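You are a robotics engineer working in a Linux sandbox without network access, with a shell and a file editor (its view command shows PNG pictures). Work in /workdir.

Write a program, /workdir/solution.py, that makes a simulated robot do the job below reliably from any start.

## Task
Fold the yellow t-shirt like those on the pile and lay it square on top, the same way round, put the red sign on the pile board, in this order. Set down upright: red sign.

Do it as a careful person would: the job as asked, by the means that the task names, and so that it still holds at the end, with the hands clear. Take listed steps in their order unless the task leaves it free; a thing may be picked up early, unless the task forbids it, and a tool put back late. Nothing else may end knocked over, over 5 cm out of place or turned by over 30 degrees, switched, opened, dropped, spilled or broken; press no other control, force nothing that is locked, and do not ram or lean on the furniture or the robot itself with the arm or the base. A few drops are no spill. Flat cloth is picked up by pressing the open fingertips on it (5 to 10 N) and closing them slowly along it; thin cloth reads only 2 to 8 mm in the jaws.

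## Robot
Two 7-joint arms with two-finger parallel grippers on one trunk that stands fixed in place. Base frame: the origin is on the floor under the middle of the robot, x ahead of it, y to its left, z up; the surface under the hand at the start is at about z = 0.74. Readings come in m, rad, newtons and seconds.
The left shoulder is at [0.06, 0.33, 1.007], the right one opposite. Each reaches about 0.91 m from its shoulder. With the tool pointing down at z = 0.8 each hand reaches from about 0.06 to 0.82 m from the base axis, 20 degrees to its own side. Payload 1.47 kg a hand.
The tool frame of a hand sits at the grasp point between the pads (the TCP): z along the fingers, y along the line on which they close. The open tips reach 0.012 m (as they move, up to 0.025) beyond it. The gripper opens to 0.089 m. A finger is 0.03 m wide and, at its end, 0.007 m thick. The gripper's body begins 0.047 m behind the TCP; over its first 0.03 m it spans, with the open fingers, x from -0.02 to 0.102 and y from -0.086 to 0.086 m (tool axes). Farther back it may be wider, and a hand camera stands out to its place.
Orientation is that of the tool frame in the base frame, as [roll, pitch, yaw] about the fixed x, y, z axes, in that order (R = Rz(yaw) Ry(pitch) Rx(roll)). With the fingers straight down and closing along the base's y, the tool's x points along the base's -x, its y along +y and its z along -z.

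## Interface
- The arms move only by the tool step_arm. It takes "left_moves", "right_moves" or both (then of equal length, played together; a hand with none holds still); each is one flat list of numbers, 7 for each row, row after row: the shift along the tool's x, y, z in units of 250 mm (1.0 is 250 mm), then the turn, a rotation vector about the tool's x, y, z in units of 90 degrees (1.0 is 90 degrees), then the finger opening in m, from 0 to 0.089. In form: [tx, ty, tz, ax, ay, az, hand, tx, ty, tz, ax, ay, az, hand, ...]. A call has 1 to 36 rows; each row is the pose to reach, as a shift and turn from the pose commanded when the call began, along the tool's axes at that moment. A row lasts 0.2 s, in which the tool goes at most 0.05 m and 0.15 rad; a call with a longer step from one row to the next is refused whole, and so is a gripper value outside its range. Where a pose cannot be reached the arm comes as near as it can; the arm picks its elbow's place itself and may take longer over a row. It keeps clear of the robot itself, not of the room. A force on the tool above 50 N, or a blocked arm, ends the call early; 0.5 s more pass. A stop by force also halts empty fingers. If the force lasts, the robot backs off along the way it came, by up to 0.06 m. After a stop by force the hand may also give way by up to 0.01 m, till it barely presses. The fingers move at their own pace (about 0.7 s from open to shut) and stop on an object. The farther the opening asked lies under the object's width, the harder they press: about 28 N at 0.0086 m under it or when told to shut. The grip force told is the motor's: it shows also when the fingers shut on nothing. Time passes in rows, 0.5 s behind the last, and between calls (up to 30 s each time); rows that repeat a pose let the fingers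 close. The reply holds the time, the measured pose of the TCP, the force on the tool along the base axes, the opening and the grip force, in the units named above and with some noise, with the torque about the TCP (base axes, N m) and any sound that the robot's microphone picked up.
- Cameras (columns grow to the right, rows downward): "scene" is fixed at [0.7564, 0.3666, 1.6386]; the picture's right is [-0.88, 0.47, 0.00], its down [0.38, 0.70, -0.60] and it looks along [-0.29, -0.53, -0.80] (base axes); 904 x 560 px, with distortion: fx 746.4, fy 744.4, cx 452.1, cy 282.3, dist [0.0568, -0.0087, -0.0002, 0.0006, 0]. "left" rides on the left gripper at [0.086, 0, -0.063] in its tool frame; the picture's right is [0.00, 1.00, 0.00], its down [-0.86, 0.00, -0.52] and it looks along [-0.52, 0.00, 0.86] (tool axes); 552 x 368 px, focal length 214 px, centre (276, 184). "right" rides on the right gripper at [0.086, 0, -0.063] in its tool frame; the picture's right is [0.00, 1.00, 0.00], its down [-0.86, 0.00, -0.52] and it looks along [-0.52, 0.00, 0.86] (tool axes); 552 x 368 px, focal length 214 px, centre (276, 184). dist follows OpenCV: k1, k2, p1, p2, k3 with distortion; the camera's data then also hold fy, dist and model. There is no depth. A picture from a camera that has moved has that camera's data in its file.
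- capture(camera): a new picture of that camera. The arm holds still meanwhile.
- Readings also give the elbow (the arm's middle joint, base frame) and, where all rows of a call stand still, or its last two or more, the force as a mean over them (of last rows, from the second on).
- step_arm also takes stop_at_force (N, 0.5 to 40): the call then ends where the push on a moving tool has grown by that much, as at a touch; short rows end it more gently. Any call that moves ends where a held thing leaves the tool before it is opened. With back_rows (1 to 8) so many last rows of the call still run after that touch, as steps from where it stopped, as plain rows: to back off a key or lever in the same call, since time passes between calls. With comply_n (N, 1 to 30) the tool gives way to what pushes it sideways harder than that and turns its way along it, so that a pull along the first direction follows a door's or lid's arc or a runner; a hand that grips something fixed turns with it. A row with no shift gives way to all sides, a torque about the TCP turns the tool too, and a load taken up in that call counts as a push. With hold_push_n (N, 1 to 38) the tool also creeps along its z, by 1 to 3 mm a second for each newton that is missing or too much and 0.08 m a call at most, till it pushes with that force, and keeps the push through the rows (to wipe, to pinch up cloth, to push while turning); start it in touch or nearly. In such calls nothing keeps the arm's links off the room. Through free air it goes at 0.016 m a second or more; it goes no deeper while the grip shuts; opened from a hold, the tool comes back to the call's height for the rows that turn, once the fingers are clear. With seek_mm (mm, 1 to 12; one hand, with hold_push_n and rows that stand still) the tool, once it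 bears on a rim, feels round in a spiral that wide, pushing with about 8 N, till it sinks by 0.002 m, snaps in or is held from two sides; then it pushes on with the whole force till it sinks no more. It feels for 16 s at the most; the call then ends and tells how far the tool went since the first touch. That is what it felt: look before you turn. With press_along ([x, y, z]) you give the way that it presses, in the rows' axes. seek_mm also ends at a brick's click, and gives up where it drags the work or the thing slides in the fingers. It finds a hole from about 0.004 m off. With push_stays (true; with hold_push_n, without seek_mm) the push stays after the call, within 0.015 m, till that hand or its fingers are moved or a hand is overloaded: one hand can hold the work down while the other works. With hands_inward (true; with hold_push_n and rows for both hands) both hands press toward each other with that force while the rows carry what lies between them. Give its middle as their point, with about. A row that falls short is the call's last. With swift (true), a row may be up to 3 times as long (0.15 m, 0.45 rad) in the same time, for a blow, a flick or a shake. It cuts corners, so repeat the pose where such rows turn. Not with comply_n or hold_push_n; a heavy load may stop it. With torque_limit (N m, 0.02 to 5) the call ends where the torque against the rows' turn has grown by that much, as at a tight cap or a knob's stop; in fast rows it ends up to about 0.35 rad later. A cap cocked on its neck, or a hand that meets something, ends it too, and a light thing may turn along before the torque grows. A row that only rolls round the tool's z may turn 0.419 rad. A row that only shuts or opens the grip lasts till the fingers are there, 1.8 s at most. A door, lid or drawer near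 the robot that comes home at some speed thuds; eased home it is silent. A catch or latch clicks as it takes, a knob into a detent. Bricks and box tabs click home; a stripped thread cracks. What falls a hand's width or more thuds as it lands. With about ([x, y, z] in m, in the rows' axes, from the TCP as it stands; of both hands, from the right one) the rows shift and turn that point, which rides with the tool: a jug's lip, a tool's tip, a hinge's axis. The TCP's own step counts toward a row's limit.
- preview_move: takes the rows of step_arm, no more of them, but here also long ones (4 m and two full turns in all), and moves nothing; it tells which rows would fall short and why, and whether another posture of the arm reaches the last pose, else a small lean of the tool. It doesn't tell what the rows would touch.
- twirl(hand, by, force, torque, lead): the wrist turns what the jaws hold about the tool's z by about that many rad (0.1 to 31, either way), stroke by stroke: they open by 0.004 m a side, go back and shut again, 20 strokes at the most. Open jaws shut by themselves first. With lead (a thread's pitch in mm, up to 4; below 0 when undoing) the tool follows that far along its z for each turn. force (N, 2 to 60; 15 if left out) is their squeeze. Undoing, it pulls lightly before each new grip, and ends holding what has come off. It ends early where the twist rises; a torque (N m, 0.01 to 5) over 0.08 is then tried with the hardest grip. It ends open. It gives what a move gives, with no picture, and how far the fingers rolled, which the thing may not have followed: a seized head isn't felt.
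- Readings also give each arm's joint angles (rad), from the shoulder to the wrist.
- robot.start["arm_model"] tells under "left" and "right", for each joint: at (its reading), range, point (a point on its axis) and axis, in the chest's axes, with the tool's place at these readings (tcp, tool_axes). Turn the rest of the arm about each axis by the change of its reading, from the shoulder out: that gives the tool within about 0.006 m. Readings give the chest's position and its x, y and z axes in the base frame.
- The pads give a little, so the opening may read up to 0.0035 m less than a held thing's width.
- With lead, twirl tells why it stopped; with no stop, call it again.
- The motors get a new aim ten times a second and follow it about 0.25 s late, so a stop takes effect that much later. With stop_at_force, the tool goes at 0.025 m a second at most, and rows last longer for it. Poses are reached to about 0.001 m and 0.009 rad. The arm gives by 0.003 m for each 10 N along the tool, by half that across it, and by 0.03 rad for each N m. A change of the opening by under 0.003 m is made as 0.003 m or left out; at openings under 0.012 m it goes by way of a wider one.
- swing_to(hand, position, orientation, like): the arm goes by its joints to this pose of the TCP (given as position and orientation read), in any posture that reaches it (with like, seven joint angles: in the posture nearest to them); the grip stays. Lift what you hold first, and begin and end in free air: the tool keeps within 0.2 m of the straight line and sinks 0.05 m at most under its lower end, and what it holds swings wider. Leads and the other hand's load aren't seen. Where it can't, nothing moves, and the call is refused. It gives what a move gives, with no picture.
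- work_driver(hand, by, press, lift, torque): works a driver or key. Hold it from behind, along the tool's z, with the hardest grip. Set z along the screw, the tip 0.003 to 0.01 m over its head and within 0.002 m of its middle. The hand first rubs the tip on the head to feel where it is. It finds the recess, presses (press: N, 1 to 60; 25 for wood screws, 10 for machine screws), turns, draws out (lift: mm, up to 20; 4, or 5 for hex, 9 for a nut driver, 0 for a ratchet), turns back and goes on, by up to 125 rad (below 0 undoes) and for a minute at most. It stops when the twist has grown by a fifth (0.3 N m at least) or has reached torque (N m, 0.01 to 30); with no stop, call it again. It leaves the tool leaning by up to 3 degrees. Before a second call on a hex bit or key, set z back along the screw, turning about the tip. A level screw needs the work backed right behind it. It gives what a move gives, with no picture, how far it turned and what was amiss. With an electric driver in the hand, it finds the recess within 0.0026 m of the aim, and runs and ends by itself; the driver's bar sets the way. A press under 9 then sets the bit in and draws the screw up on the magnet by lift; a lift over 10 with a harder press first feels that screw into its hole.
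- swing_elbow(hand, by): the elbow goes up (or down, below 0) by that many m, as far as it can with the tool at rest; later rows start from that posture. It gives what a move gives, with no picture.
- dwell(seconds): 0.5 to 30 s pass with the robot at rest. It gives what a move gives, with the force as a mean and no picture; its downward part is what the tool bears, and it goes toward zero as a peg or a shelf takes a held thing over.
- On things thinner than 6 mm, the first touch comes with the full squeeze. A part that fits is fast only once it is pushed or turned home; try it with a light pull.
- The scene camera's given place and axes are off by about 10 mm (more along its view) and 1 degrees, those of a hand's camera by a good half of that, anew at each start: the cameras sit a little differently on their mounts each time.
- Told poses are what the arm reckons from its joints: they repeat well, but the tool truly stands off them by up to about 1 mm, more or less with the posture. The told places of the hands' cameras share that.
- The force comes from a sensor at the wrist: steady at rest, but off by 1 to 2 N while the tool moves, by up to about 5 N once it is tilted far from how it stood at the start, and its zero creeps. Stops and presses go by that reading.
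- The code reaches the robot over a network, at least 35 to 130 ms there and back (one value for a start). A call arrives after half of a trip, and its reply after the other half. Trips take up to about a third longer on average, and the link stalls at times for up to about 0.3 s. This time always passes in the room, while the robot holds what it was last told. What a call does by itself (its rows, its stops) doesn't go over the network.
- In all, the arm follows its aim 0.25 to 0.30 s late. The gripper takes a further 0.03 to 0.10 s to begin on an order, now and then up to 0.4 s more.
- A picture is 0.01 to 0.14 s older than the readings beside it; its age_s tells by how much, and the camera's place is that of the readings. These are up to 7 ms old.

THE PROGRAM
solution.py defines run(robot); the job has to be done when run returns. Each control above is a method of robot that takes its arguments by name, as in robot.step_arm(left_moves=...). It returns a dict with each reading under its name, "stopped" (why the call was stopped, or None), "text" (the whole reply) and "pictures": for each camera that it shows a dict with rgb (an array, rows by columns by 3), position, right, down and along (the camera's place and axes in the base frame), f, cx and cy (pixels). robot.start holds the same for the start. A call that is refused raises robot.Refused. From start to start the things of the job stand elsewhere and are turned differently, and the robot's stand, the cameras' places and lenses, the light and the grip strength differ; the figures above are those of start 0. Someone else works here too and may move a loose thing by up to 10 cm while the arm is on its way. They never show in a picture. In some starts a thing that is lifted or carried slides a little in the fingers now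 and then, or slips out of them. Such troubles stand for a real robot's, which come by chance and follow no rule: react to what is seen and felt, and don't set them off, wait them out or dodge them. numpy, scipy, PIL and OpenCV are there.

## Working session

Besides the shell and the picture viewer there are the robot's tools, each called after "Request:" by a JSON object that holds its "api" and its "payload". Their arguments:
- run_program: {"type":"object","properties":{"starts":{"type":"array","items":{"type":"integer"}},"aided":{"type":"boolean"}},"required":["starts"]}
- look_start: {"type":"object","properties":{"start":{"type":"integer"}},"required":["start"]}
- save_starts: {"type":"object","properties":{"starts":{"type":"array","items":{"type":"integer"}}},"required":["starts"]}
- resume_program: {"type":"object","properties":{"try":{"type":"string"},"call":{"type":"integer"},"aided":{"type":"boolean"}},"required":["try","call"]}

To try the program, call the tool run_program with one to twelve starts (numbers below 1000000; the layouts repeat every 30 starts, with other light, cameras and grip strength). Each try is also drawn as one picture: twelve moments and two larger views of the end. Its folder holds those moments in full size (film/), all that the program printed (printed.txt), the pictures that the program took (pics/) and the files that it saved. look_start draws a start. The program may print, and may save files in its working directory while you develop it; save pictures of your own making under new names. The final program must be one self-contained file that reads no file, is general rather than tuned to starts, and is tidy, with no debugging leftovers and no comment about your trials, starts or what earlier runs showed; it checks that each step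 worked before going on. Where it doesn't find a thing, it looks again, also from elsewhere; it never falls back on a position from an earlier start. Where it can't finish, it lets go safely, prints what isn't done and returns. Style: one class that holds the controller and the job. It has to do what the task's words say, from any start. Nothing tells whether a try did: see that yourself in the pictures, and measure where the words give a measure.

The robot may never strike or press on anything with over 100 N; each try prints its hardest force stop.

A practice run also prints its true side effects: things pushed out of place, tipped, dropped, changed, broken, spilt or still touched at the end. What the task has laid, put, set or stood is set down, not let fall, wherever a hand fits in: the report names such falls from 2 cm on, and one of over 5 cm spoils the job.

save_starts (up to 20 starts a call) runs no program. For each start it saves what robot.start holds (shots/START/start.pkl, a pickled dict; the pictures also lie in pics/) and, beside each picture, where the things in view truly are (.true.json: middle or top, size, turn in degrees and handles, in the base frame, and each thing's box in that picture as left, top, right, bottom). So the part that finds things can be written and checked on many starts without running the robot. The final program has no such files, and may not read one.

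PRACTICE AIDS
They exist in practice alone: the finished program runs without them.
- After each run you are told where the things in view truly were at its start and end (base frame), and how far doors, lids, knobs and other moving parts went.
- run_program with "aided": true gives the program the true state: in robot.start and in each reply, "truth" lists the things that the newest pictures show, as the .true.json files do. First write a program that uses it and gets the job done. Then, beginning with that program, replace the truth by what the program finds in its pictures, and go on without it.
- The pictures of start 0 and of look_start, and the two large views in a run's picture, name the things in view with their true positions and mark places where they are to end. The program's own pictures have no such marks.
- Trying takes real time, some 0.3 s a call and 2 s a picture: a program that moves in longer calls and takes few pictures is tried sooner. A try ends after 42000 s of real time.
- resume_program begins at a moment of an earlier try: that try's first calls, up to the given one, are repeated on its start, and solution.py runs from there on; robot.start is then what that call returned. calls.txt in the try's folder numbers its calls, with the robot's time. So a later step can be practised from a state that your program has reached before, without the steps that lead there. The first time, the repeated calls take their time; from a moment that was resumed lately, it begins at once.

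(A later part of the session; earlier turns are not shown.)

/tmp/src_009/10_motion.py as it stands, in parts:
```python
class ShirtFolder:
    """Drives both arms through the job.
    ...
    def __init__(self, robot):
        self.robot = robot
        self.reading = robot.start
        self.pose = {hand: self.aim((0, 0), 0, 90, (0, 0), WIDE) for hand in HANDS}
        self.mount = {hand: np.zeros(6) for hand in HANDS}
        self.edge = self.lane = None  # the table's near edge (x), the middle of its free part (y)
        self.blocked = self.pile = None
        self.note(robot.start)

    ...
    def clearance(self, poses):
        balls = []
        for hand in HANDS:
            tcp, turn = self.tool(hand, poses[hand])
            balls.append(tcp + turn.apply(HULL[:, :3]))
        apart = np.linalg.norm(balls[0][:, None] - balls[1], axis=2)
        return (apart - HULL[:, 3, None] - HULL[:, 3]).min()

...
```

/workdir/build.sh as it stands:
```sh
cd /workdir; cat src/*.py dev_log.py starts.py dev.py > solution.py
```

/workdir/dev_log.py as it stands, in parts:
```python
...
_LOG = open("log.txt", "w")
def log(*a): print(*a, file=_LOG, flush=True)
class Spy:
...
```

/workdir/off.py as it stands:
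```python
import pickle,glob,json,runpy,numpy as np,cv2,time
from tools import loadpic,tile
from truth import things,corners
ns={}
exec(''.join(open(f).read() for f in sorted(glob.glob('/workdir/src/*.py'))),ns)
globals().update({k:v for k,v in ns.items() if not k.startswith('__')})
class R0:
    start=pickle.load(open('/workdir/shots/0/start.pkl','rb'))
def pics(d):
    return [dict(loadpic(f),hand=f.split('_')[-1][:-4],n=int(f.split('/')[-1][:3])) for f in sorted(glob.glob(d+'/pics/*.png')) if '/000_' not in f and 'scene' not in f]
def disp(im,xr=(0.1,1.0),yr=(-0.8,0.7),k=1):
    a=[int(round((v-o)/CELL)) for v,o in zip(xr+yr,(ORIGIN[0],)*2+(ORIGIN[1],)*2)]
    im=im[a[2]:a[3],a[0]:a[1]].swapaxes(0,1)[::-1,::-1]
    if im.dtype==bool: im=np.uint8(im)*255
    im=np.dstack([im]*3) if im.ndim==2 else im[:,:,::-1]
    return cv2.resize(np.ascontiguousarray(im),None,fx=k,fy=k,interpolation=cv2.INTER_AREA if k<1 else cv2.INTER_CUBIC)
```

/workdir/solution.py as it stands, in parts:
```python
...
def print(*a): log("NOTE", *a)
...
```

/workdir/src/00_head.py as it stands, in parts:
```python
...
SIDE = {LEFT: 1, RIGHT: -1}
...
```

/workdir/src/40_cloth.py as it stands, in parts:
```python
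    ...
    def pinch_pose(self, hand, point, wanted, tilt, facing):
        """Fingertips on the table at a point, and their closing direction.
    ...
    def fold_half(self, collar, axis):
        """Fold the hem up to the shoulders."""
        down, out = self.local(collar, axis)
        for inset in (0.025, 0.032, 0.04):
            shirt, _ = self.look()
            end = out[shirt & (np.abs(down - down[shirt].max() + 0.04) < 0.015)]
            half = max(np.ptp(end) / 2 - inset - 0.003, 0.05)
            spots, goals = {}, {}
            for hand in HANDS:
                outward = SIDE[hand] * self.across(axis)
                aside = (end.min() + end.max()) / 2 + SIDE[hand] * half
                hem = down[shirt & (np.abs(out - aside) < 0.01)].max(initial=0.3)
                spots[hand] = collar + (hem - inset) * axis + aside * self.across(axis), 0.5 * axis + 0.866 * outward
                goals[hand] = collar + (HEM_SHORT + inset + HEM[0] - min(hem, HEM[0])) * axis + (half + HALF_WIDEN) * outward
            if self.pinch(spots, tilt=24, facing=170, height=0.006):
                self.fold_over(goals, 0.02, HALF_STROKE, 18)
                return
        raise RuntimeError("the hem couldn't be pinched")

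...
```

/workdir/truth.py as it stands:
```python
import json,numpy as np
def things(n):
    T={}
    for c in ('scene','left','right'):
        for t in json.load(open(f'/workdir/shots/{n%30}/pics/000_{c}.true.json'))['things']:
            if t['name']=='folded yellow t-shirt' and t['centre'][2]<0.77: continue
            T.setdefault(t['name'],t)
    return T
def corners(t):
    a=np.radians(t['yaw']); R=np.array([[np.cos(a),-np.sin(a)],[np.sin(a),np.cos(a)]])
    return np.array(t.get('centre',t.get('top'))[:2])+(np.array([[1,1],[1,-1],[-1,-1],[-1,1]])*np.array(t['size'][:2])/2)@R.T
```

```bash
cd /workdir && python - <<'E'
s=open('src/00_head.py').read()
s=s.rstrip('\n')+'''
# How far from the middle the sides are creased, and how far short of the collar the hem ends.
CREASE_AT_SLEEVE, CREASE_AT_HEM, HEM_SHORT = 0.087, 0.08, 0.03
HEM_FIRST, HEM_STROKE, HALF_STROKE, HALF_WIDEN = True, 0.025, 0.0, 0.004


'''
open('src/00_head.py','w').write(s)
s=open('src/10_motion.py').read()
s=s.replace('''        self.blocked = self.pile = None
''','''        self.blocked = self.pile = self.chest = None
        self.troubles = (RuntimeError, robot.Refused)
''')
open('src/10_motion.py','w').write(s)
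s=open('dev_log.py').read()
s=s.replace('def log(*a): print(*a, file=_LOG, flush=True)','def log(*a): _LOG.write(" ".join(map(str, a)) + "\\n"); _LOG.flush()')
open('dev_log.py','w').write(s)
E
sh build.sh; sed -n 25,50p solution.py; time python mock2.py 0 1 2 3 7 8 11 12 14 19 24 29
```

```text
    [0, 0, -0.16, 0.055], [0, 0, -0.23, 0.055],
])

# Top views are maps of the table: columns run along x, rows along y.
CELL = 0.002
ORIGIN = np.array([0.1, -0.8])
GRID = ORIGIN + CELL * np.dstack(np.meshgrid(np.arange(450), np.arange(750)))

# Half the outline of the flat shirt: (down from the collar, out from the middle).
NECK, CUFF, CUFF_LOW = (0.012, 0.064), (0.113, 0.257), (0.2, 0.2)
ARMPIT, HEM = (0.183, 0.162), (0.435, 0.162)
OUTLINE = [(0.018, 0.02), (0.0, 0.054), NECK, (0.044, 0.137), CUFF, CUFF_LOW, ARMPIT, HEM]
TRUNK = OUTLINE[:3] + [(0.03, 0.09), (0.21, 0.162), HEM]
# How far from the middle the sides are creased, and how far short of the collar the hem ends.
CREASE_AT_SLEEVE, CREASE_AT_HEM, HEM_SHORT = 0.087, 0.08, 0.03
HEM_FIRST, HEM_STROKE, HALF_STROKE, HALF_WIDEN = True, 0.025, 0.0, 0.004



class ShirtFolder:
    """Drives both arms through the job.

    A pose is [x, y, z, yaw, lean x, lean y, opening] of the fingertips. The yaw is in degrees
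    and mirrored between the hands: at 0 the camera faces the robot, at 90 the other hand.
    The lean tips the fingers from straight down toward +x and +y, in degrees.
    """
real	0m13.268s
user	0m12.003s
sys	0m1.114s
```

```bash
cd /workdir && tail -3 src/00_head.py | cat -A | cut -c1-60; sed -i '$ d' src/00_head.py; cat /tmp/log.txt | grep -v "^#" | tail -5; tail -8 mock2.py; cat mock.py | head -40
```

```text
HEM_FIRST, HEM_STROKE, HALF_STROKE, HALF_WIDEN = True, 0.025
$
$
TROUBLE the hands would meet
NOTE Stopped: the shirt couldn't be folded
NOTE Not done: the shirt isn't folded neatly on the pile; the sign isn't on the board
NOTE 29 202 -0.006 pinch/pinch/fold_half 0.636 let_go/let_go/fold_over 
NOTE ['NOTE Starting over: the hands would meet\n', 'TROUBLE the hands would meet\n', "NOTE Stopped: the shirt couldn't be folded\n", "NOTE Not done: the shirt isn't folded neatly on the pile; the sign isn't on the board\n", 'NOTE Starting over: the hands would meet\n', 'TROUBLE the hands would meet\n', "NOTE Stopped: the shirt couldn't be folded\n", "NOTE Not done: the shirt isn't folded neatly on the pile; the sign isn't on the board\n", 'NOTE Starting over: the hands would meet\n', 'TROUBLE the hands would meet\n', "NOTE Stopped: the shirt couldn't be folded\n", "NOTE Not done: the shirt isn't folded neatly on the pile; the sign isn't on the board\n", 'NOTE Starting over: the hands would meet\n', 'TROUBLE the hands would meet\n', "NOTE Stopped: the shirt couldn't be folded\n", "NOTE Not done: the shirt isn't folded neatly on the pile; the sign isn't on the board\n", 'NOTE Starting over: the hands would meet\n', 'TROUBLE the hands would meet\n', "NOTE Stopped: the shirt couldn't be folded\n", "NOTE Not done: the shirt isn't folded neatly on the pile; the sign isn't on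 the board\n", 'NOTE Starting over: the hands would meet\n', 'TROUBLE the hands would meet\n', "NOTE Stopped: the shirt couldn't be folded\n", "NOTE Not done: the shirt isn't folded neatly on the pile; the sign isn't on the board\n", 'NOTE Starting over: the hands would meet\n', 'TROUBLE the hands would meet\n', "NOTE Stopped: the shirt couldn't be folded\n", "NOTE Not done: the shirt isn't folded neatly on the pile; the sign isn't on the board\n", 'NOTE Starting over: the hands would meet\n', 'TROUBLE the hands would meet\n', "NOTE Stopped: the shirt couldn't be folded\n", "NOTE Not done: the shirt isn't folded neatly on the pile; the sign isn't on the board\n", 'NOTE Starting over: the hands would meet\n', 'TROUBLE the hands would meet\n', "NOTE Stopped: the shirt couldn't be folded\n", "NOTE Not done: the shirt isn't folded neatly on the pile; the sign isn't on the board\n", 'NOTE Starting over: the hands would meet\n', 'TROUBLE the hands would meet\n', "NOTE Stopped: the shirt couldn't be folded\n", "NOTE Not done: the shirt isn't folded neatly on the pile; the sign isn't on the board\n", 'NOTE Starting over: the hands would meet\n', 'TROUBLE the hands would meet\n', "NOTE Stopped: the shirt couldn't be folded\n", "NOTE Not done: the shirt isn't folded neatly on the pile; the sign isn't on the board\n", 'NOTE Starting over: the hands would meet\n', 'TROUBLE the hands would meet\n', "NOTE Stopped: the shirt couldn't be folded\n", "NOTE Not done: the shirt isn't folded neatly on the pile; the sign isn't on the board\n"]
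            return rows
    return D
for n in map(int,sys.argv[1:]):
    m=M(n); b=make(n)(Spy(m))
    try: job(b,n); e=''
    except RuntimeError as x: e=str(x)+' '+'/'.join(f.name for f in __import__('traceback').extract_tb(x.__traceback__)[2:])
    print(n,round(m.t),*b.worst,*b.far,e)
print([l for l in open('/tmp/log.txt') if 'TROUBLE' in l or 'NOTE St' in l or 'NOTE Not' in l])
"""Dry run of solution.py against a stand-in robot: catches Python errors and over-long rows."""
import sys,pickle,json,numpy as np,runpy
from scipy.spatial.transform import Rotation as Rot
class Refused(Exception): pass
class Mock:
    Refused=Refused
    def __init__(s,n):
        s.start=pickle.load(open(f'/workdir/shots/{n}/start.pkl','rb'))
        s.start['truth']=[t for c in ('scene','left','right') for t in json.load(open(f'/workdir/shots/{n}/pics/000_{c}.true.json'))['things']]
        s.r=dict(s.start); s.t=0
    def reply(s):
        s.r['time_s']=s.t; s.r['text']=''; return dict(s.r)
    def capture(s,camera): return s.reply()
    def dwell(s,seconds): s.t+=seconds; return s.reply()
    def swing_to(s,hand,position,orientation,like=None):
        s.r[hand+'_position']=position; s.r[hand+'_orientation']=orientation; return s.reply()
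    def step_arm(s,left_moves=None,right_moves=None,**kw):
        for h,m in (('left',left_moves),('right',right_moves)):
            if m is None: continue
            m=np.array(m).reshape(-1,7); assert len(m)<=36
            P=np.vstack([np.zeros(3),m[:,:3]*.25]); Q=Rot.from_rotvec(np.vstack([np.zeros(3),m[:,3:6]*np.pi/2]))
            k=3 if kw.get('swift') else 1
            d=np.linalg.norm(np.diff(P,axis=0),axis=1); rv=(Q[:-1].inv()*Q[1:]).as_rotvec(); a=np.linalg.norm(rv,axis=1)
            roll=(np.linalg.norm(rv[:,:2],axis=1)<0.01)&(d<0.001)
            assert d.max()<=0.05*k and (a<=np.where(roll,0.419,0.15*k)).all(),(d,a)
            assert m[:,6].min()>=0 and m[:,6].max()<=0.089
            R=Rot.from_euler('xyz',s.r[h+'_orientation'])
            s.r[h+'_position']=(s.r[h+'_position']+R.apply(P[-1])).round(4).tolist(); s.r[h+'_orientation']=(R*Q[-1]).as_euler('xyz').tolist(); s.r[h+'_width']=m[-1,6]
            n=len(m)
        s.t+=0.2*n+0.5
        return s.reply()
if __name__=='__main__':
    for n in map(int,sys.argv[1:]):
        m=Mock(n); runpy.run_path('/workdir/solution.py')['run'](m); print(n,'ok',round(m.t))
```

```bash
cd /workdir && sed -i 's/globals().update({k:v for k,v in G.items() if not k.startswith(.__.)})/globals().update({k:v for k,v in G.items() if not k.startswith("__") and k!="print"})/' mock2.py && sed -i "s/^print(\[l for l in open('\/tmp\/log.txt') if \(.*\)\])$/print({l for l in open('\/tmp\/log.txt') if \1})/" mock2.py && cat > a.py <<'E'
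from off import *
class R(R0): Refused=ValueError
R0.Refused=ValueError
b=ShirtFolder(R)
for x,y in ((0.70,0.03),(0.80,0.13)):
  for mix in (10,20,30,40,50):
    row=[]
    for tilt in (20,24,28,32,36):
        best=None
        for half in np.arange(0.07,0.035,-0.002):
            P={}
            for h in HANDS:
                P[h],c=b.pinch_pose(h,np.array([x,y+SIDE[h]*half]),np.array([np.sin(np.radians(mix)),SIDE[h]*np.cos(np.radians(mix))]),tilt,170)
            if b.clearance(P)<0.003: break
            best=half; lean=[round(np.linalg.norm(P[h][4:6])) for h in HANDS]
        row.append('%s %s'%(best and round(best,3),lean))
    print(x,mix,row)
E
python a.py; sed -i 's/^class R0:/class R0:\n    Refused=ValueError/' off.py
```

```text
0.7 10 ['0.064 [20, 20]', '0.064 [24, 24]', '0.064 [28, 28]', '0.064 [32, 32]', '0.062 [36, 36]']
0.7 20 ['0.06 [20, 20]', '0.06 [24, 24]', '0.058 [28, 28]', '0.058 [32, 32]', '0.058 [36, 36]']
0.7 30 ['0.06 [20, 20]', '0.056 [24, 24]', '0.052 [28, 28]', '0.052 [32, 32]', '0.05 [36, 36]']
0.7 40 ['0.066 [20, 20]', '0.06 [24, 24]', '0.056 [28, 28]', '0.052 [32, 32]', '0.046 [36, 36]']
0.7 50 ['0.07 [20, 20]', '0.066 [24, 24]', '0.06 [28, 28]', '0.054 [32, 32]', '0.048 [36, 36]']
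0.8 10 ['0.064 [20, 36]', '0.064 [24, 36]', '0.064 [28, 36]', '0.062 [32, 36]', '0.062 [36, 36]']
0.8 20 ['0.058 [20, 36]', '0.058 [24, 36]', '0.058 [28, 36]', '0.058 [32, 36]', '0.058 [36, 36]']
0.8 30 ['0.052 [20, 40]', '0.052 [24, 40]', '0.05 [28, 40]', '0.05 [32, 40]', '0.05 [36, 40]']
0.8 40 ['0.05 [20, 40]', '0.046 [24, 44]', '0.044 [28, 44]', '0.042 [32, 44]', '0.042 [36, 44]']
0.8 50 ['0.046 [20, 48]', '0.044 [24, 48]', '0.042 [28, 48]', '0.04 [32, 48]', '0.038 [36, 48]']
```

```bash
cd /workdir && sed -i 's/inset - 0.003, 0.05)/inset - 0.003, 0.053)/; s/tilt=24, facing=170/tilt=28, facing=170/; s/HALF_STROKE, 18)/HALF_STROKE, 22)/' src/40_cloth.py && sh build.sh && python mock2.py 0 1 2 3 7 8 11 12 14 19 24 29
```

```text
0 248 0.006 pinch/pinch/fold_half 0.638 carry/carry/fold_over 
1 250 0.005 pinch/pinch/fold_half 0.638 carry/carry/stack 
2 246 0.006 pinch/pinch/fold_half 0.638 carry/carry/stack 
3 252 0.006 pinch/pinch/fold_half 0.637 let_go/let_go/fold_over 
7 253 0.005 pinch/pinch/fold_half 0.637 carry/carry/fold_over 
8 250 0.007 pinch/pinch/fold_half 0.638 let_go/let_go/fold_over 
11 249 0.006 pinch/pinch/fold_half 0.638 carry/carry/stack 
12 248 0.006 pinch/pinch/fold_half 0.638 let_go/let_go/fold_over 
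14 248 0.006 pinch/pinch/fold_half 0.637 carry/carry/fold_over 
19 250 0.005 pinch/pinch/fold_half 0.637 carry/carry/fold_over 
24 245 0.006 pinch/pinch/fold_half 0.638 carry/carry/take_lowest 
29 251 0.006 pinch/pinch/fold_half 0.637 carry/carry/stack 
set()
```

Request:
{"api": "run_program", "payload": {"starts": [0,1,2,3,7,8,11,12,14,19,24,29], "aided": true}}

```text
start 0: the program ran to its end; ended at 336 s after 171 calls; force stops 0; side effects: none; picture: runs/011_start0/film.png
truly, at the start (base frame, m): yellow t-shirt middle [0.561, 0.078, 0.774], its own corners (two of the hem, then the upper outer ends) [[0.62, 0.084, 0.742], [0.579, 0.079, 0.741], [0.524, 0.176, 0.741], [0.607, 0.002, 0.741]], the middle of its top edge [0.468, 0.085, 0.741], 20% lying open; red sign middle [0.397, -0.24, 0.758], turned -90.0 degrees; pile board top [0.637, -0.315, 0.749], turned -98.0 degrees; shirt basket middle [0.585, 0.359, 0.765], turned -71.0 degrees; pile board middle [0.637, -0.315, 0.744], turned -98.0 degrees; folded yellow t-shirt middle [0.684, -0.316, 0.78], turned -97.0 degrees; folded yellow t-shirt middle [0.677, -0.322, 0.759], turned -99.0 degrees
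truly, at the end (base frame, m): yellow t-shirt middle [0.679, -0.314, 0.801], its own corners (two of the hem, then the upper outer ends) [[0.775, -0.232, 0.76], [0.763, -0.422, 0.778], [0.648, -0.343, 0.806], [0.734, -0.331, 0.806]], the middle of its top edge [0.788, -0.332, 0.792], 34% lying open; red sign middle [0.51, -0.298, 0.767], turned -97.0 degrees; shirt basket middle [0.585, 0.359, 0.765], turned -71.0 degrees; folded yellow t-shirt middle [0.683, -0.316, 0.78], turned -97.0 degrees; pile board middle [0.637, -0.315, 0.744], turned -98.0 degrees; folded yellow t-shirt middle [0.677, -0.322, 0.759], turned -99.0 degrees

start 1: the program ran to its end; ended at 276 s after 133 calls; force stops 0; side effects: none; picture: runs/011_start1/film.png
truly, at the start (base frame, m): yellow t-shirt middle [0.519, 0.082, 0.774], its own corners (two of the hem, then the upper outer ends) [[0.46, 0.076, 0.742], [0.501, 0.081, 0.741], [0.556, -0.016, 0.741], [0.473, 0.158, 0.741]], the middle of its top edge [0.612, 0.075, 0.741], 21% lying open; red sign middle [0.347, -0.24, 0.758], turned -90.0 degrees; pile board top [0.612, -0.311, 0.749], turned -78.0 degrees; folded yellow t-shirt middle [0.656, -0.296, 0.78], turned -77.0 degrees; pile board middle [0.612, -0.311, 0.744], turned -78.0 degrees; folded yellow t-shirt middle [0.652, -0.303, 0.759], turned -79.0 degrees
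truly, at the end (base frame, m): yellow t-shirt middle [0.513, 0.066, 0.75], its own corners (two of the hem, then the upper outer ends) [[0.696, 0.086, 0.775], [0.707, 0.065, 0.777], [0.434, 0.103, 0.759], [0.415, 0.021, 0.755]], the middle of its top edge [0.325, 0.053, 0.742], 42% lying open; red sign middle [0.361, -0.43, 0.758], turned -90.0 degrees; pile board top [0.612, -0.311, 0.749], turned -78.0 degrees; folded yellow t-shirt middle [0.656, -0.296, 0.78], turned -77.0 degrees; pile board middle [0.612, -0.311, 0.744], turned -78.0 degrees; folded yellow t-shirt middle [0.652, -0.303, 0.759], turned -79.0 degrees; shirt basket middle [0.632, 0.443, 0.765], turned -82.0 degrees

start 2: the program ran to its end; ended at 300 s after 144 calls; force stops 0; side effects: none; picture: runs/011_start2/film.png
truly, at the start (base frame, m): yellow t-shirt middle [0.519, 0.082, 0.774], its own corners (two of the hem, then the upper outer ends) [[0.46, 0.076, 0.742], [0.501, 0.081, 0.741], [0.556, -0.016, 0.741], [0.473, 0.158, 0.741]], the middle of its top edge [0.612, 0.075, 0.741], 21% lying open; red sign middle [0.347, -0.24, 0.758], turned -90.0 degrees; pile board top [0.591, -0.323, 0.749], turned -73.0 degrees; folded yellow t-shirt middle [0.633, -0.305, 0.78], turned -72.0 degrees; pile board middle [0.591, -0.323, 0.744], turned -73.0 degrees; folded yellow t-shirt middle [0.63, -0.312, 0.759], turned -75.0 degrees
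truly, at the end (base frame, m): yellow t-shirt middle [0.634, -0.31, 0.802], its own corners (two of the hem, then the upper outer ends) [[0.664, -0.217, 0.802], [0.693, -0.389, 0.781], [0.672, -0.262, 0.794], [0.701, -0.332, 0.809]], the middle of its top edge [0.759, -0.286, 0.773], 34% lying open; red sign middle [0.462, -0.353, 0.767], turned -72.0 degrees; folded yellow t-shirt middle [0.633, -0.305, 0.78], turned -72.0 degrees; shirt basket middle [0.611, 0.479, 0.765], turned -89.0 degrees; pile board middle [0.591, -0.323, 0.744], turned -73.0 degrees; folded yellow t-shirt middle [0.63, -0.312, 0.759], turned -75.0 degrees

start 3: the program ran to its end; ended at 338 s after 159 calls; force stops 0; side effects: none; picture: runs/011_start3/film.png
truly, at the start (base frame, m): yellow t-shirt middle [0.561, 0.128, 0.774], its own corners (two of the hem, then the upper outer ends) [[0.62, 0.134, 0.742], [0.579, 0.129, 0.741], [0.524, 0.226, 0.741], [0.607, 0.052, 0.741]], the middle of its top edge [0.468, 0.135, 0.741], 20% lying open; red sign middle [0.397, -0.172, 0.758], turned -89.0 degrees; pile board top [0.646, -0.256, 0.749], turned -90.0 degrees; pile board middle [0.646, -0.256, 0.744], turned -90.0 degrees; folded yellow t-shirt middle [0.692, -0.25, 0.78], turned -88.0 degrees; folded yellow t-shirt middle [0.687, -0.256, 0.759], turned -91.0 degrees
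truly, at the end (base frame, m): yellow t-shirt middle [0.686, -0.249, 0.804], its own corners (two of the hem, then the upper outer ends) [[0.779, -0.22, 0.803], [0.777, -0.259, 0.801], [0.732, -0.221, 0.803], [0.714, -0.295, 0.808]], the middle of its top edge [0.788, -0.242, 0.793], 27% lying open; red sign middle [0.516, -0.244, 0.767], turned -90.0 degrees; shirt basket middle [0.589, 0.491, 0.765], turned -58.0 degrees; folded yellow t-shirt middle [0.692, -0.25, 0.78], turned -88.0 degrees; pile board middle [0.646, -0.256, 0.744], turned -90.0 degrees; folded yellow t-shirt middle [0.687, -0.256, 0.759], turned -91.0 degrees

start 7: the program ran to its end; ended at 395 s after 188 calls; force stops 0; side effects: none; picture: runs/011_start7/film.png
truly, at the start (base frame, m): yellow t-shirt middle [0.569, 0.182, 0.774], its own corners (two of the hem, then the upper outer ends) [[0.51, 0.176, 0.742], [0.551, 0.181, 0.741], [0.606, 0.084, 0.741], [0.523, 0.258, 0.741]], the middle of its top edge [0.662, 0.175, 0.741], 21% lying open; red sign middle [0.397, -0.14, 0.758], turned -90.0 degrees; pile board top [0.644, -0.226, 0.749], turned -75.0 degrees; pile board middle [0.644, -0.226, 0.744], turned -75.0 degrees; folded yellow t-shirt middle [0.688, -0.209, 0.78], turned -73.0 degrees; folded yellow t-shirt middle [0.684, -0.216, 0.759], turned -76.0 degrees
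truly, at the end (base frame, m): yellow t-shirt middle [0.68, -0.206, 0.801], its own corners (two of the hem, then the upper outer ends) [[0.761, -0.088, 0.792], [0.797, -0.281, 0.769], [0.675, -0.153, 0.799], [0.719, -0.227, 0.799]], the middle of its top edge [0.778, -0.177, 0.795], 32% lying open; red sign middle [0.512, -0.246, 0.767], turned -74.0 degrees; folded yellow t-shirt middle [0.687, -0.209, 0.78], turned -73.0 degrees; pile board middle [0.644, -0.226, 0.744], turned -75.0 degrees; folded yellow t-shirt middle [0.684, -0.216, 0.759], turned -76.0 degrees; shirt basket middle [0.691, 0.513, 0.765], turned -93.0 degrees

start 8: the program ran to its end; ended at 266 s after 115 calls; force stops 1, the hardest at 115 N; side effects: none; picture: runs/011_start8/film.png
truly, at the start (base frame, m): yellow t-shirt middle [0.611, 0.128, 0.774], its own corners (two of the hem, then the upper outer ends) [[0.67, 0.134, 0.742], [0.629, 0.129, 0.741], [0.574, 0.226, 0.741], [0.657, 0.052, 0.741]], the middle of its top edge [0.518, 0.135, 0.741], 20% lying open; red sign middle [0.447, -0.19, 0.758], turned -90.0 degrees; pile board top [0.709, -0.239, 0.749], turned -92.0 degrees; shirt basket middle [0.655, 0.425, 0.765], turned -105.0 degrees; pile board middle [0.709, -0.239, 0.744], turned -92.0 degrees; folded yellow t-shirt middle [0.756, -0.236, 0.78], turned -91.0 degrees; folded yellow t-shirt middle [0.75, -0.241, 0.759], turned -94.0 degrees
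truly, at the end (base frame, m): yellow t-shirt middle [0.605, 0.088, 0.744], its own corners (two of the hem, then the upper outer ends) [[0.826, 0.255, 0.742], [0.828, -0.044, 0.742], [0.5, -0.161, 0.746], [0.517, 0.307, 0.755]], the middle of its top edge [0.412, 0.08, 0.742], 97% lying open; red sign middle [0.46, -0.418, 0.758], turned -90.0 degrees; pile board top [0.709, -0.239, 0.749], turned -92.0 degrees; shirt basket middle [0.655, 0.425, 0.765], turned -105.0 degrees

start 11: the program ran to its end; ended at 266 s after 133 calls; force stops 0; side effects: none; picture: runs/011_start11/film.png
truly, at the start (base frame, m): yellow t-shirt middle [0.519, 0.082, 0.774], its own corners (two of the hem, then the upper outer ends) [[0.46, 0.076, 0.742], [0.501, 0.081, 0.741], [0.556, -0.016, 0.741], [0.473, 0.158, 0.741]], the middle of its top edge [0.612, 0.075, 0.741], 21% lying open; red sign middle [0.345, -0.273, 0.758], turned -72.0 degrees; pile board top [0.565, -0.294, 0.749], turned -91.0 degrees; folded yellow t-shirt middle [0.611, -0.29, 0.78], turned -90.0 degrees; pile board middle [0.565, -0.294, 0.744], turned -91.0 degrees; folded yellow t-shirt middle [0.606, -0.296, 0.759], turned -93.0 degrees; shirt basket middle [0.594, 0.453, 0.765], turned -77.0 degrees
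truly, at the end (base frame, m): yellow t-shirt middle [0.519, 0.073, 0.75], its own corners (two of the hem, then the upper outer ends) [[0.714, 0.094, 0.782], [0.715, 0.059, 0.767], [0.437, 0.029, 0.768], [0.442, 0.048, 0.747]], the middle of its top edge [0.322, 0.075, 0.742], 45% lying open; red sign middle [0.344, -0.468, 0.758], turned -90.0 degrees; pile board top [0.565, -0.294, 0.749], turned -91.0 degrees; folded yellow t-shirt middle [0.611, -0.29, 0.78], turned -90.0 degrees; pile board middle [0.565, -0.294, 0.744], turned -91.0 degrees; folded yellow t-shirt middle [0.606, -0.296, 0.759], turned -93.0 degrees; shirt basket middle [0.594, 0.453, 0.765], turned -77.0 degrees

start 12: the program ran to its end; ended at 383 s after 170 calls; force stops 0; side effects: none; picture: runs/011_start12/film.png
truly, at the start (base frame, m): yellow t-shirt middle [0.611, 0.128, 0.774], its own corners (two of the hem, then the upper outer ends) [[0.67, 0.134, 0.742], [0.629, 0.129, 0.741], [0.574, 0.226, 0.741], [0.657, 0.052, 0.741]], the middle of its top edge [0.518, 0.135, 0.741], 20% lying open; red sign middle [0.447, -0.19, 0.758], turned -90.0 degrees; pile board top [0.691, -0.243, 0.749], turned -107.0 degrees; pile board middle [0.691, -0.243, 0.744], turned -107.0 degrees; folded yellow t-shirt middle [0.736, -0.252, 0.78], turned -106.0 degrees
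truly, at the end (base frame, m): yellow t-shirt middle [0.721, -0.244, 0.804], its own corners (two of the hem, then the upper outer ends) [[0.802, -0.187, 0.797], [0.799, -0.337, 0.801], [0.755, -0.261, 0.796], [0.737, -0.219, 0.803]], the middle of its top edge [0.83, -0.271, 0.792], 32% lying open; red sign middle [0.566, -0.194, 0.767], turned -107.0 degrees; folded yellow t-shirt middle [0.735, -0.251, 0.78], turned -106.0 degrees; pile board middle [0.691, -0.243, 0.744], turned -107.0 degrees; folded yellow t-shirt middle [0.729, -0.256, 0.759], turned -108.0 degrees; shirt basket middle [0.72, 0.427, 0.765], turned -109.0 degrees

start 14: the program ran to its end; ended at 288 s after 133 calls; force stops 0; side effects: none; picture: runs/011_start14/film.png
truly, at the start (base frame, m): yellow t-shirt middle [0.519, 0.082, 0.774], its own corners (two of the hem, then the upper outer ends) [[0.46, 0.076, 0.742], [0.501, 0.081, 0.741], [0.556, -0.016, 0.741], [0.473, 0.158, 0.741]], the middle of its top edge [0.612, 0.075, 0.741], 21% lying open; red sign middle [0.347, -0.24, 0.758], turned -90.0 degrees; pile board top [0.602, -0.312, 0.749], turned -102.0 degrees; folded yellow t-shirt middle [0.649, -0.318, 0.78], turned -101.0 degrees; pile board middle [0.602, -0.312, 0.744], turned -102.0 degrees; folded yellow t-shirt middle [0.642, -0.322, 0.759], turned -104.0 degrees
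truly, at the end (base frame, m): yellow t-shirt middle [0.516, 0.072, 0.75], its own corners (two of the hem, then the upper outer ends) [[0.723, 0.099, 0.752], [0.72, 0.089, 0.747], [0.422, 0.111, 0.753], [0.45, 0.048, 0.748]], the middle of its top edge [0.326, 0.044, 0.742], 41% lying open; red sign middle [0.359, -0.448, 0.758], turned -90.0 degrees; pile board top [0.602, -0.312, 0.749], turned -102.0 degrees; folded yellow t-shirt middle [0.649, -0.318, 0.78], turned -101.0 degrees; pile board middle [0.602, -0.312, 0.744], turned -102.0 degrees; folded yellow t-shirt middle [0.642, -0.322, 0.759], turned -104.0 degrees; shirt basket middle [0.634, 0.424, 0.765], turned -108.0 degrees

start 19: the program ran to its end; ended at 424 s after 189 calls; force stops 0; side effects: none; picture: runs/011_start19/film.png
truly, at the start (base frame, m): yellow t-shirt middle [0.511, 0.078, 0.774], its own corners (two of the hem, then the upper outer ends) [[0.57, 0.084, 0.742], [0.529, 0.079, 0.741], [0.474, 0.176, 0.741], [0.557, 0.002, 0.741]], the middle of its top edge [0.418, 0.085, 0.741], 20% lying open; red sign middle [0.348, -0.238, 0.758], turned -84.0 degrees; pile board top [0.604, -0.308, 0.749], turned -68.0 degrees; folded yellow t-shirt middle [0.645, -0.287, 0.78], turned -67.0 degrees; pile board middle [0.604, -0.308, 0.744], turned -68.0 degrees; folded yellow t-shirt middle [0.642, -0.294, 0.759], turned -70.0 degrees; shirt basket middle [0.588, 0.379, 0.765], turned -89.0 degrees
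truly, at the end (base frame, m): yellow t-shirt middle [0.636, -0.288, 0.804], its own corners (two of the hem, then the upper outer ends) [[0.707, -0.204, 0.796], [0.738, -0.281, 0.8], [0.658, -0.246, 0.8], [0.673, -0.313, 0.81]], the middle of its top edge [0.731, -0.238, 0.792], 28% lying open; red sign middle [0.462, -0.321, 0.767], turned -67.0 degrees; shirt basket middle [0.588, 0.379, 0.765], turned -89.0 degrees; folded yellow t-shirt middle [0.644, -0.287, 0.78], turned -67.0 degrees; pile board middle [0.604, -0.308, 0.744], turned -68.0 degrees; folded yellow t-shirt middle [0.642, -0.294, 0.759], turned -70.0 degrees

start 24: the program ran to its end; ended at 334 s after 156 calls; force stops 0; side effects: none; picture: runs/011_start24/film.png
truly, at the start (base frame, m): yellow t-shirt middle [0.511, 0.178, 0.774], its own corners (two of the hem, then the upper outer ends) [[0.57, 0.184, 0.742], [0.529, 0.179, 0.741], [0.474, 0.276, 0.741], [0.557, 0.102, 0.741]], the middle of its top edge [0.418, 0.185, 0.741], 20% lying open; red sign middle [0.346, -0.178, 0.758], turned -107.0 degrees; pile board top [0.584, -0.222, 0.749], turned -86.0 degrees; folded yellow t-shirt middle [0.629, -0.214, 0.78], turned -85.0 degrees; pile board middle [0.584, -0.222, 0.744], turned -86.0 degrees; folded yellow t-shirt middle [0.624, -0.221, 0.759], turned -88.0 degrees
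truly, at the end (base frame, m): yellow t-shirt middle [0.497, 0.129, 0.749], its own corners (two of the hem, then the upper outer ends) [[0.699, 0.114, 0.765], [0.703, 0.16, 0.774], [0.385, 0.182, 0.766], [0.406, 0.066, 0.758]], the middle of its top edge [0.311, 0.125, 0.743], 41% lying open; red sign middle [0.358, -0.378, 0.758], turned -90.0 degrees; pile board top [0.584, -0.222, 0.749], turned -86.0 degrees; folded yellow t-shirt middle [0.629, -0.214, 0.78], turned -85.0 degrees; pile board middle [0.584, -0.222, 0.744], turned -86.0 degrees; folded yellow t-shirt middle [0.624, -0.221, 0.759], turned -88.0 degrees; shirt basket middle [0.628, 0.478, 0.765], turned -98.0 degrees

start 29: the program ran to its end; ended at 292 s after 144 calls; force stops 0; side effects: none; picture: runs/011_start29/film.png
truly, at the start (base frame, m): yellow t-shirt middle [0.519, 0.082, 0.774], its own corners (two of the hem, then the upper outer ends) [[0.46, 0.076, 0.742], [0.501, 0.081, 0.741], [0.556, -0.016, 0.741], [0.473, 0.158, 0.741]], the middle of its top edge [0.612, 0.075, 0.741], 21% lying open; red sign middle [0.347, -0.21, 0.758], turned -76.0 degrees; pile board top [0.609, -0.308, 0.749], turned -69.0 degrees; folded yellow t-shirt middle [0.65, -0.286, 0.78], turned -67.0 degrees; pile board middle [0.609, -0.308, 0.744], turned -69.0 degrees; folded yellow t-shirt middle [0.647, -0.294, 0.759], turned -70.0 degrees
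truly, at the end (base frame, m): yellow t-shirt middle [0.643, -0.287, 0.802], its own corners (two of the hem, then the upper outer ends) [[0.697, -0.174, 0.795], [0.768, -0.348, 0.775], [0.663, -0.258, 0.797], [0.693, -0.292, 0.813]], the middle of its top edge [0.747, -0.247, 0.792], 33% lying open; red sign middle [0.477, -0.336, 0.767], turned -68.0 degrees; shirt basket middle [0.56, 0.412, 0.765], turned -124.0 degrees; folded yellow t-shirt middle [0.649, -0.286, 0.78], turned -67.0 degrees; pile board middle [0.609, -0.308, 0.744], turned -69.0 degrees; folded yellow t-shirt middle [0.647, -0.294, 0.759], turned -70.0 degrees
```

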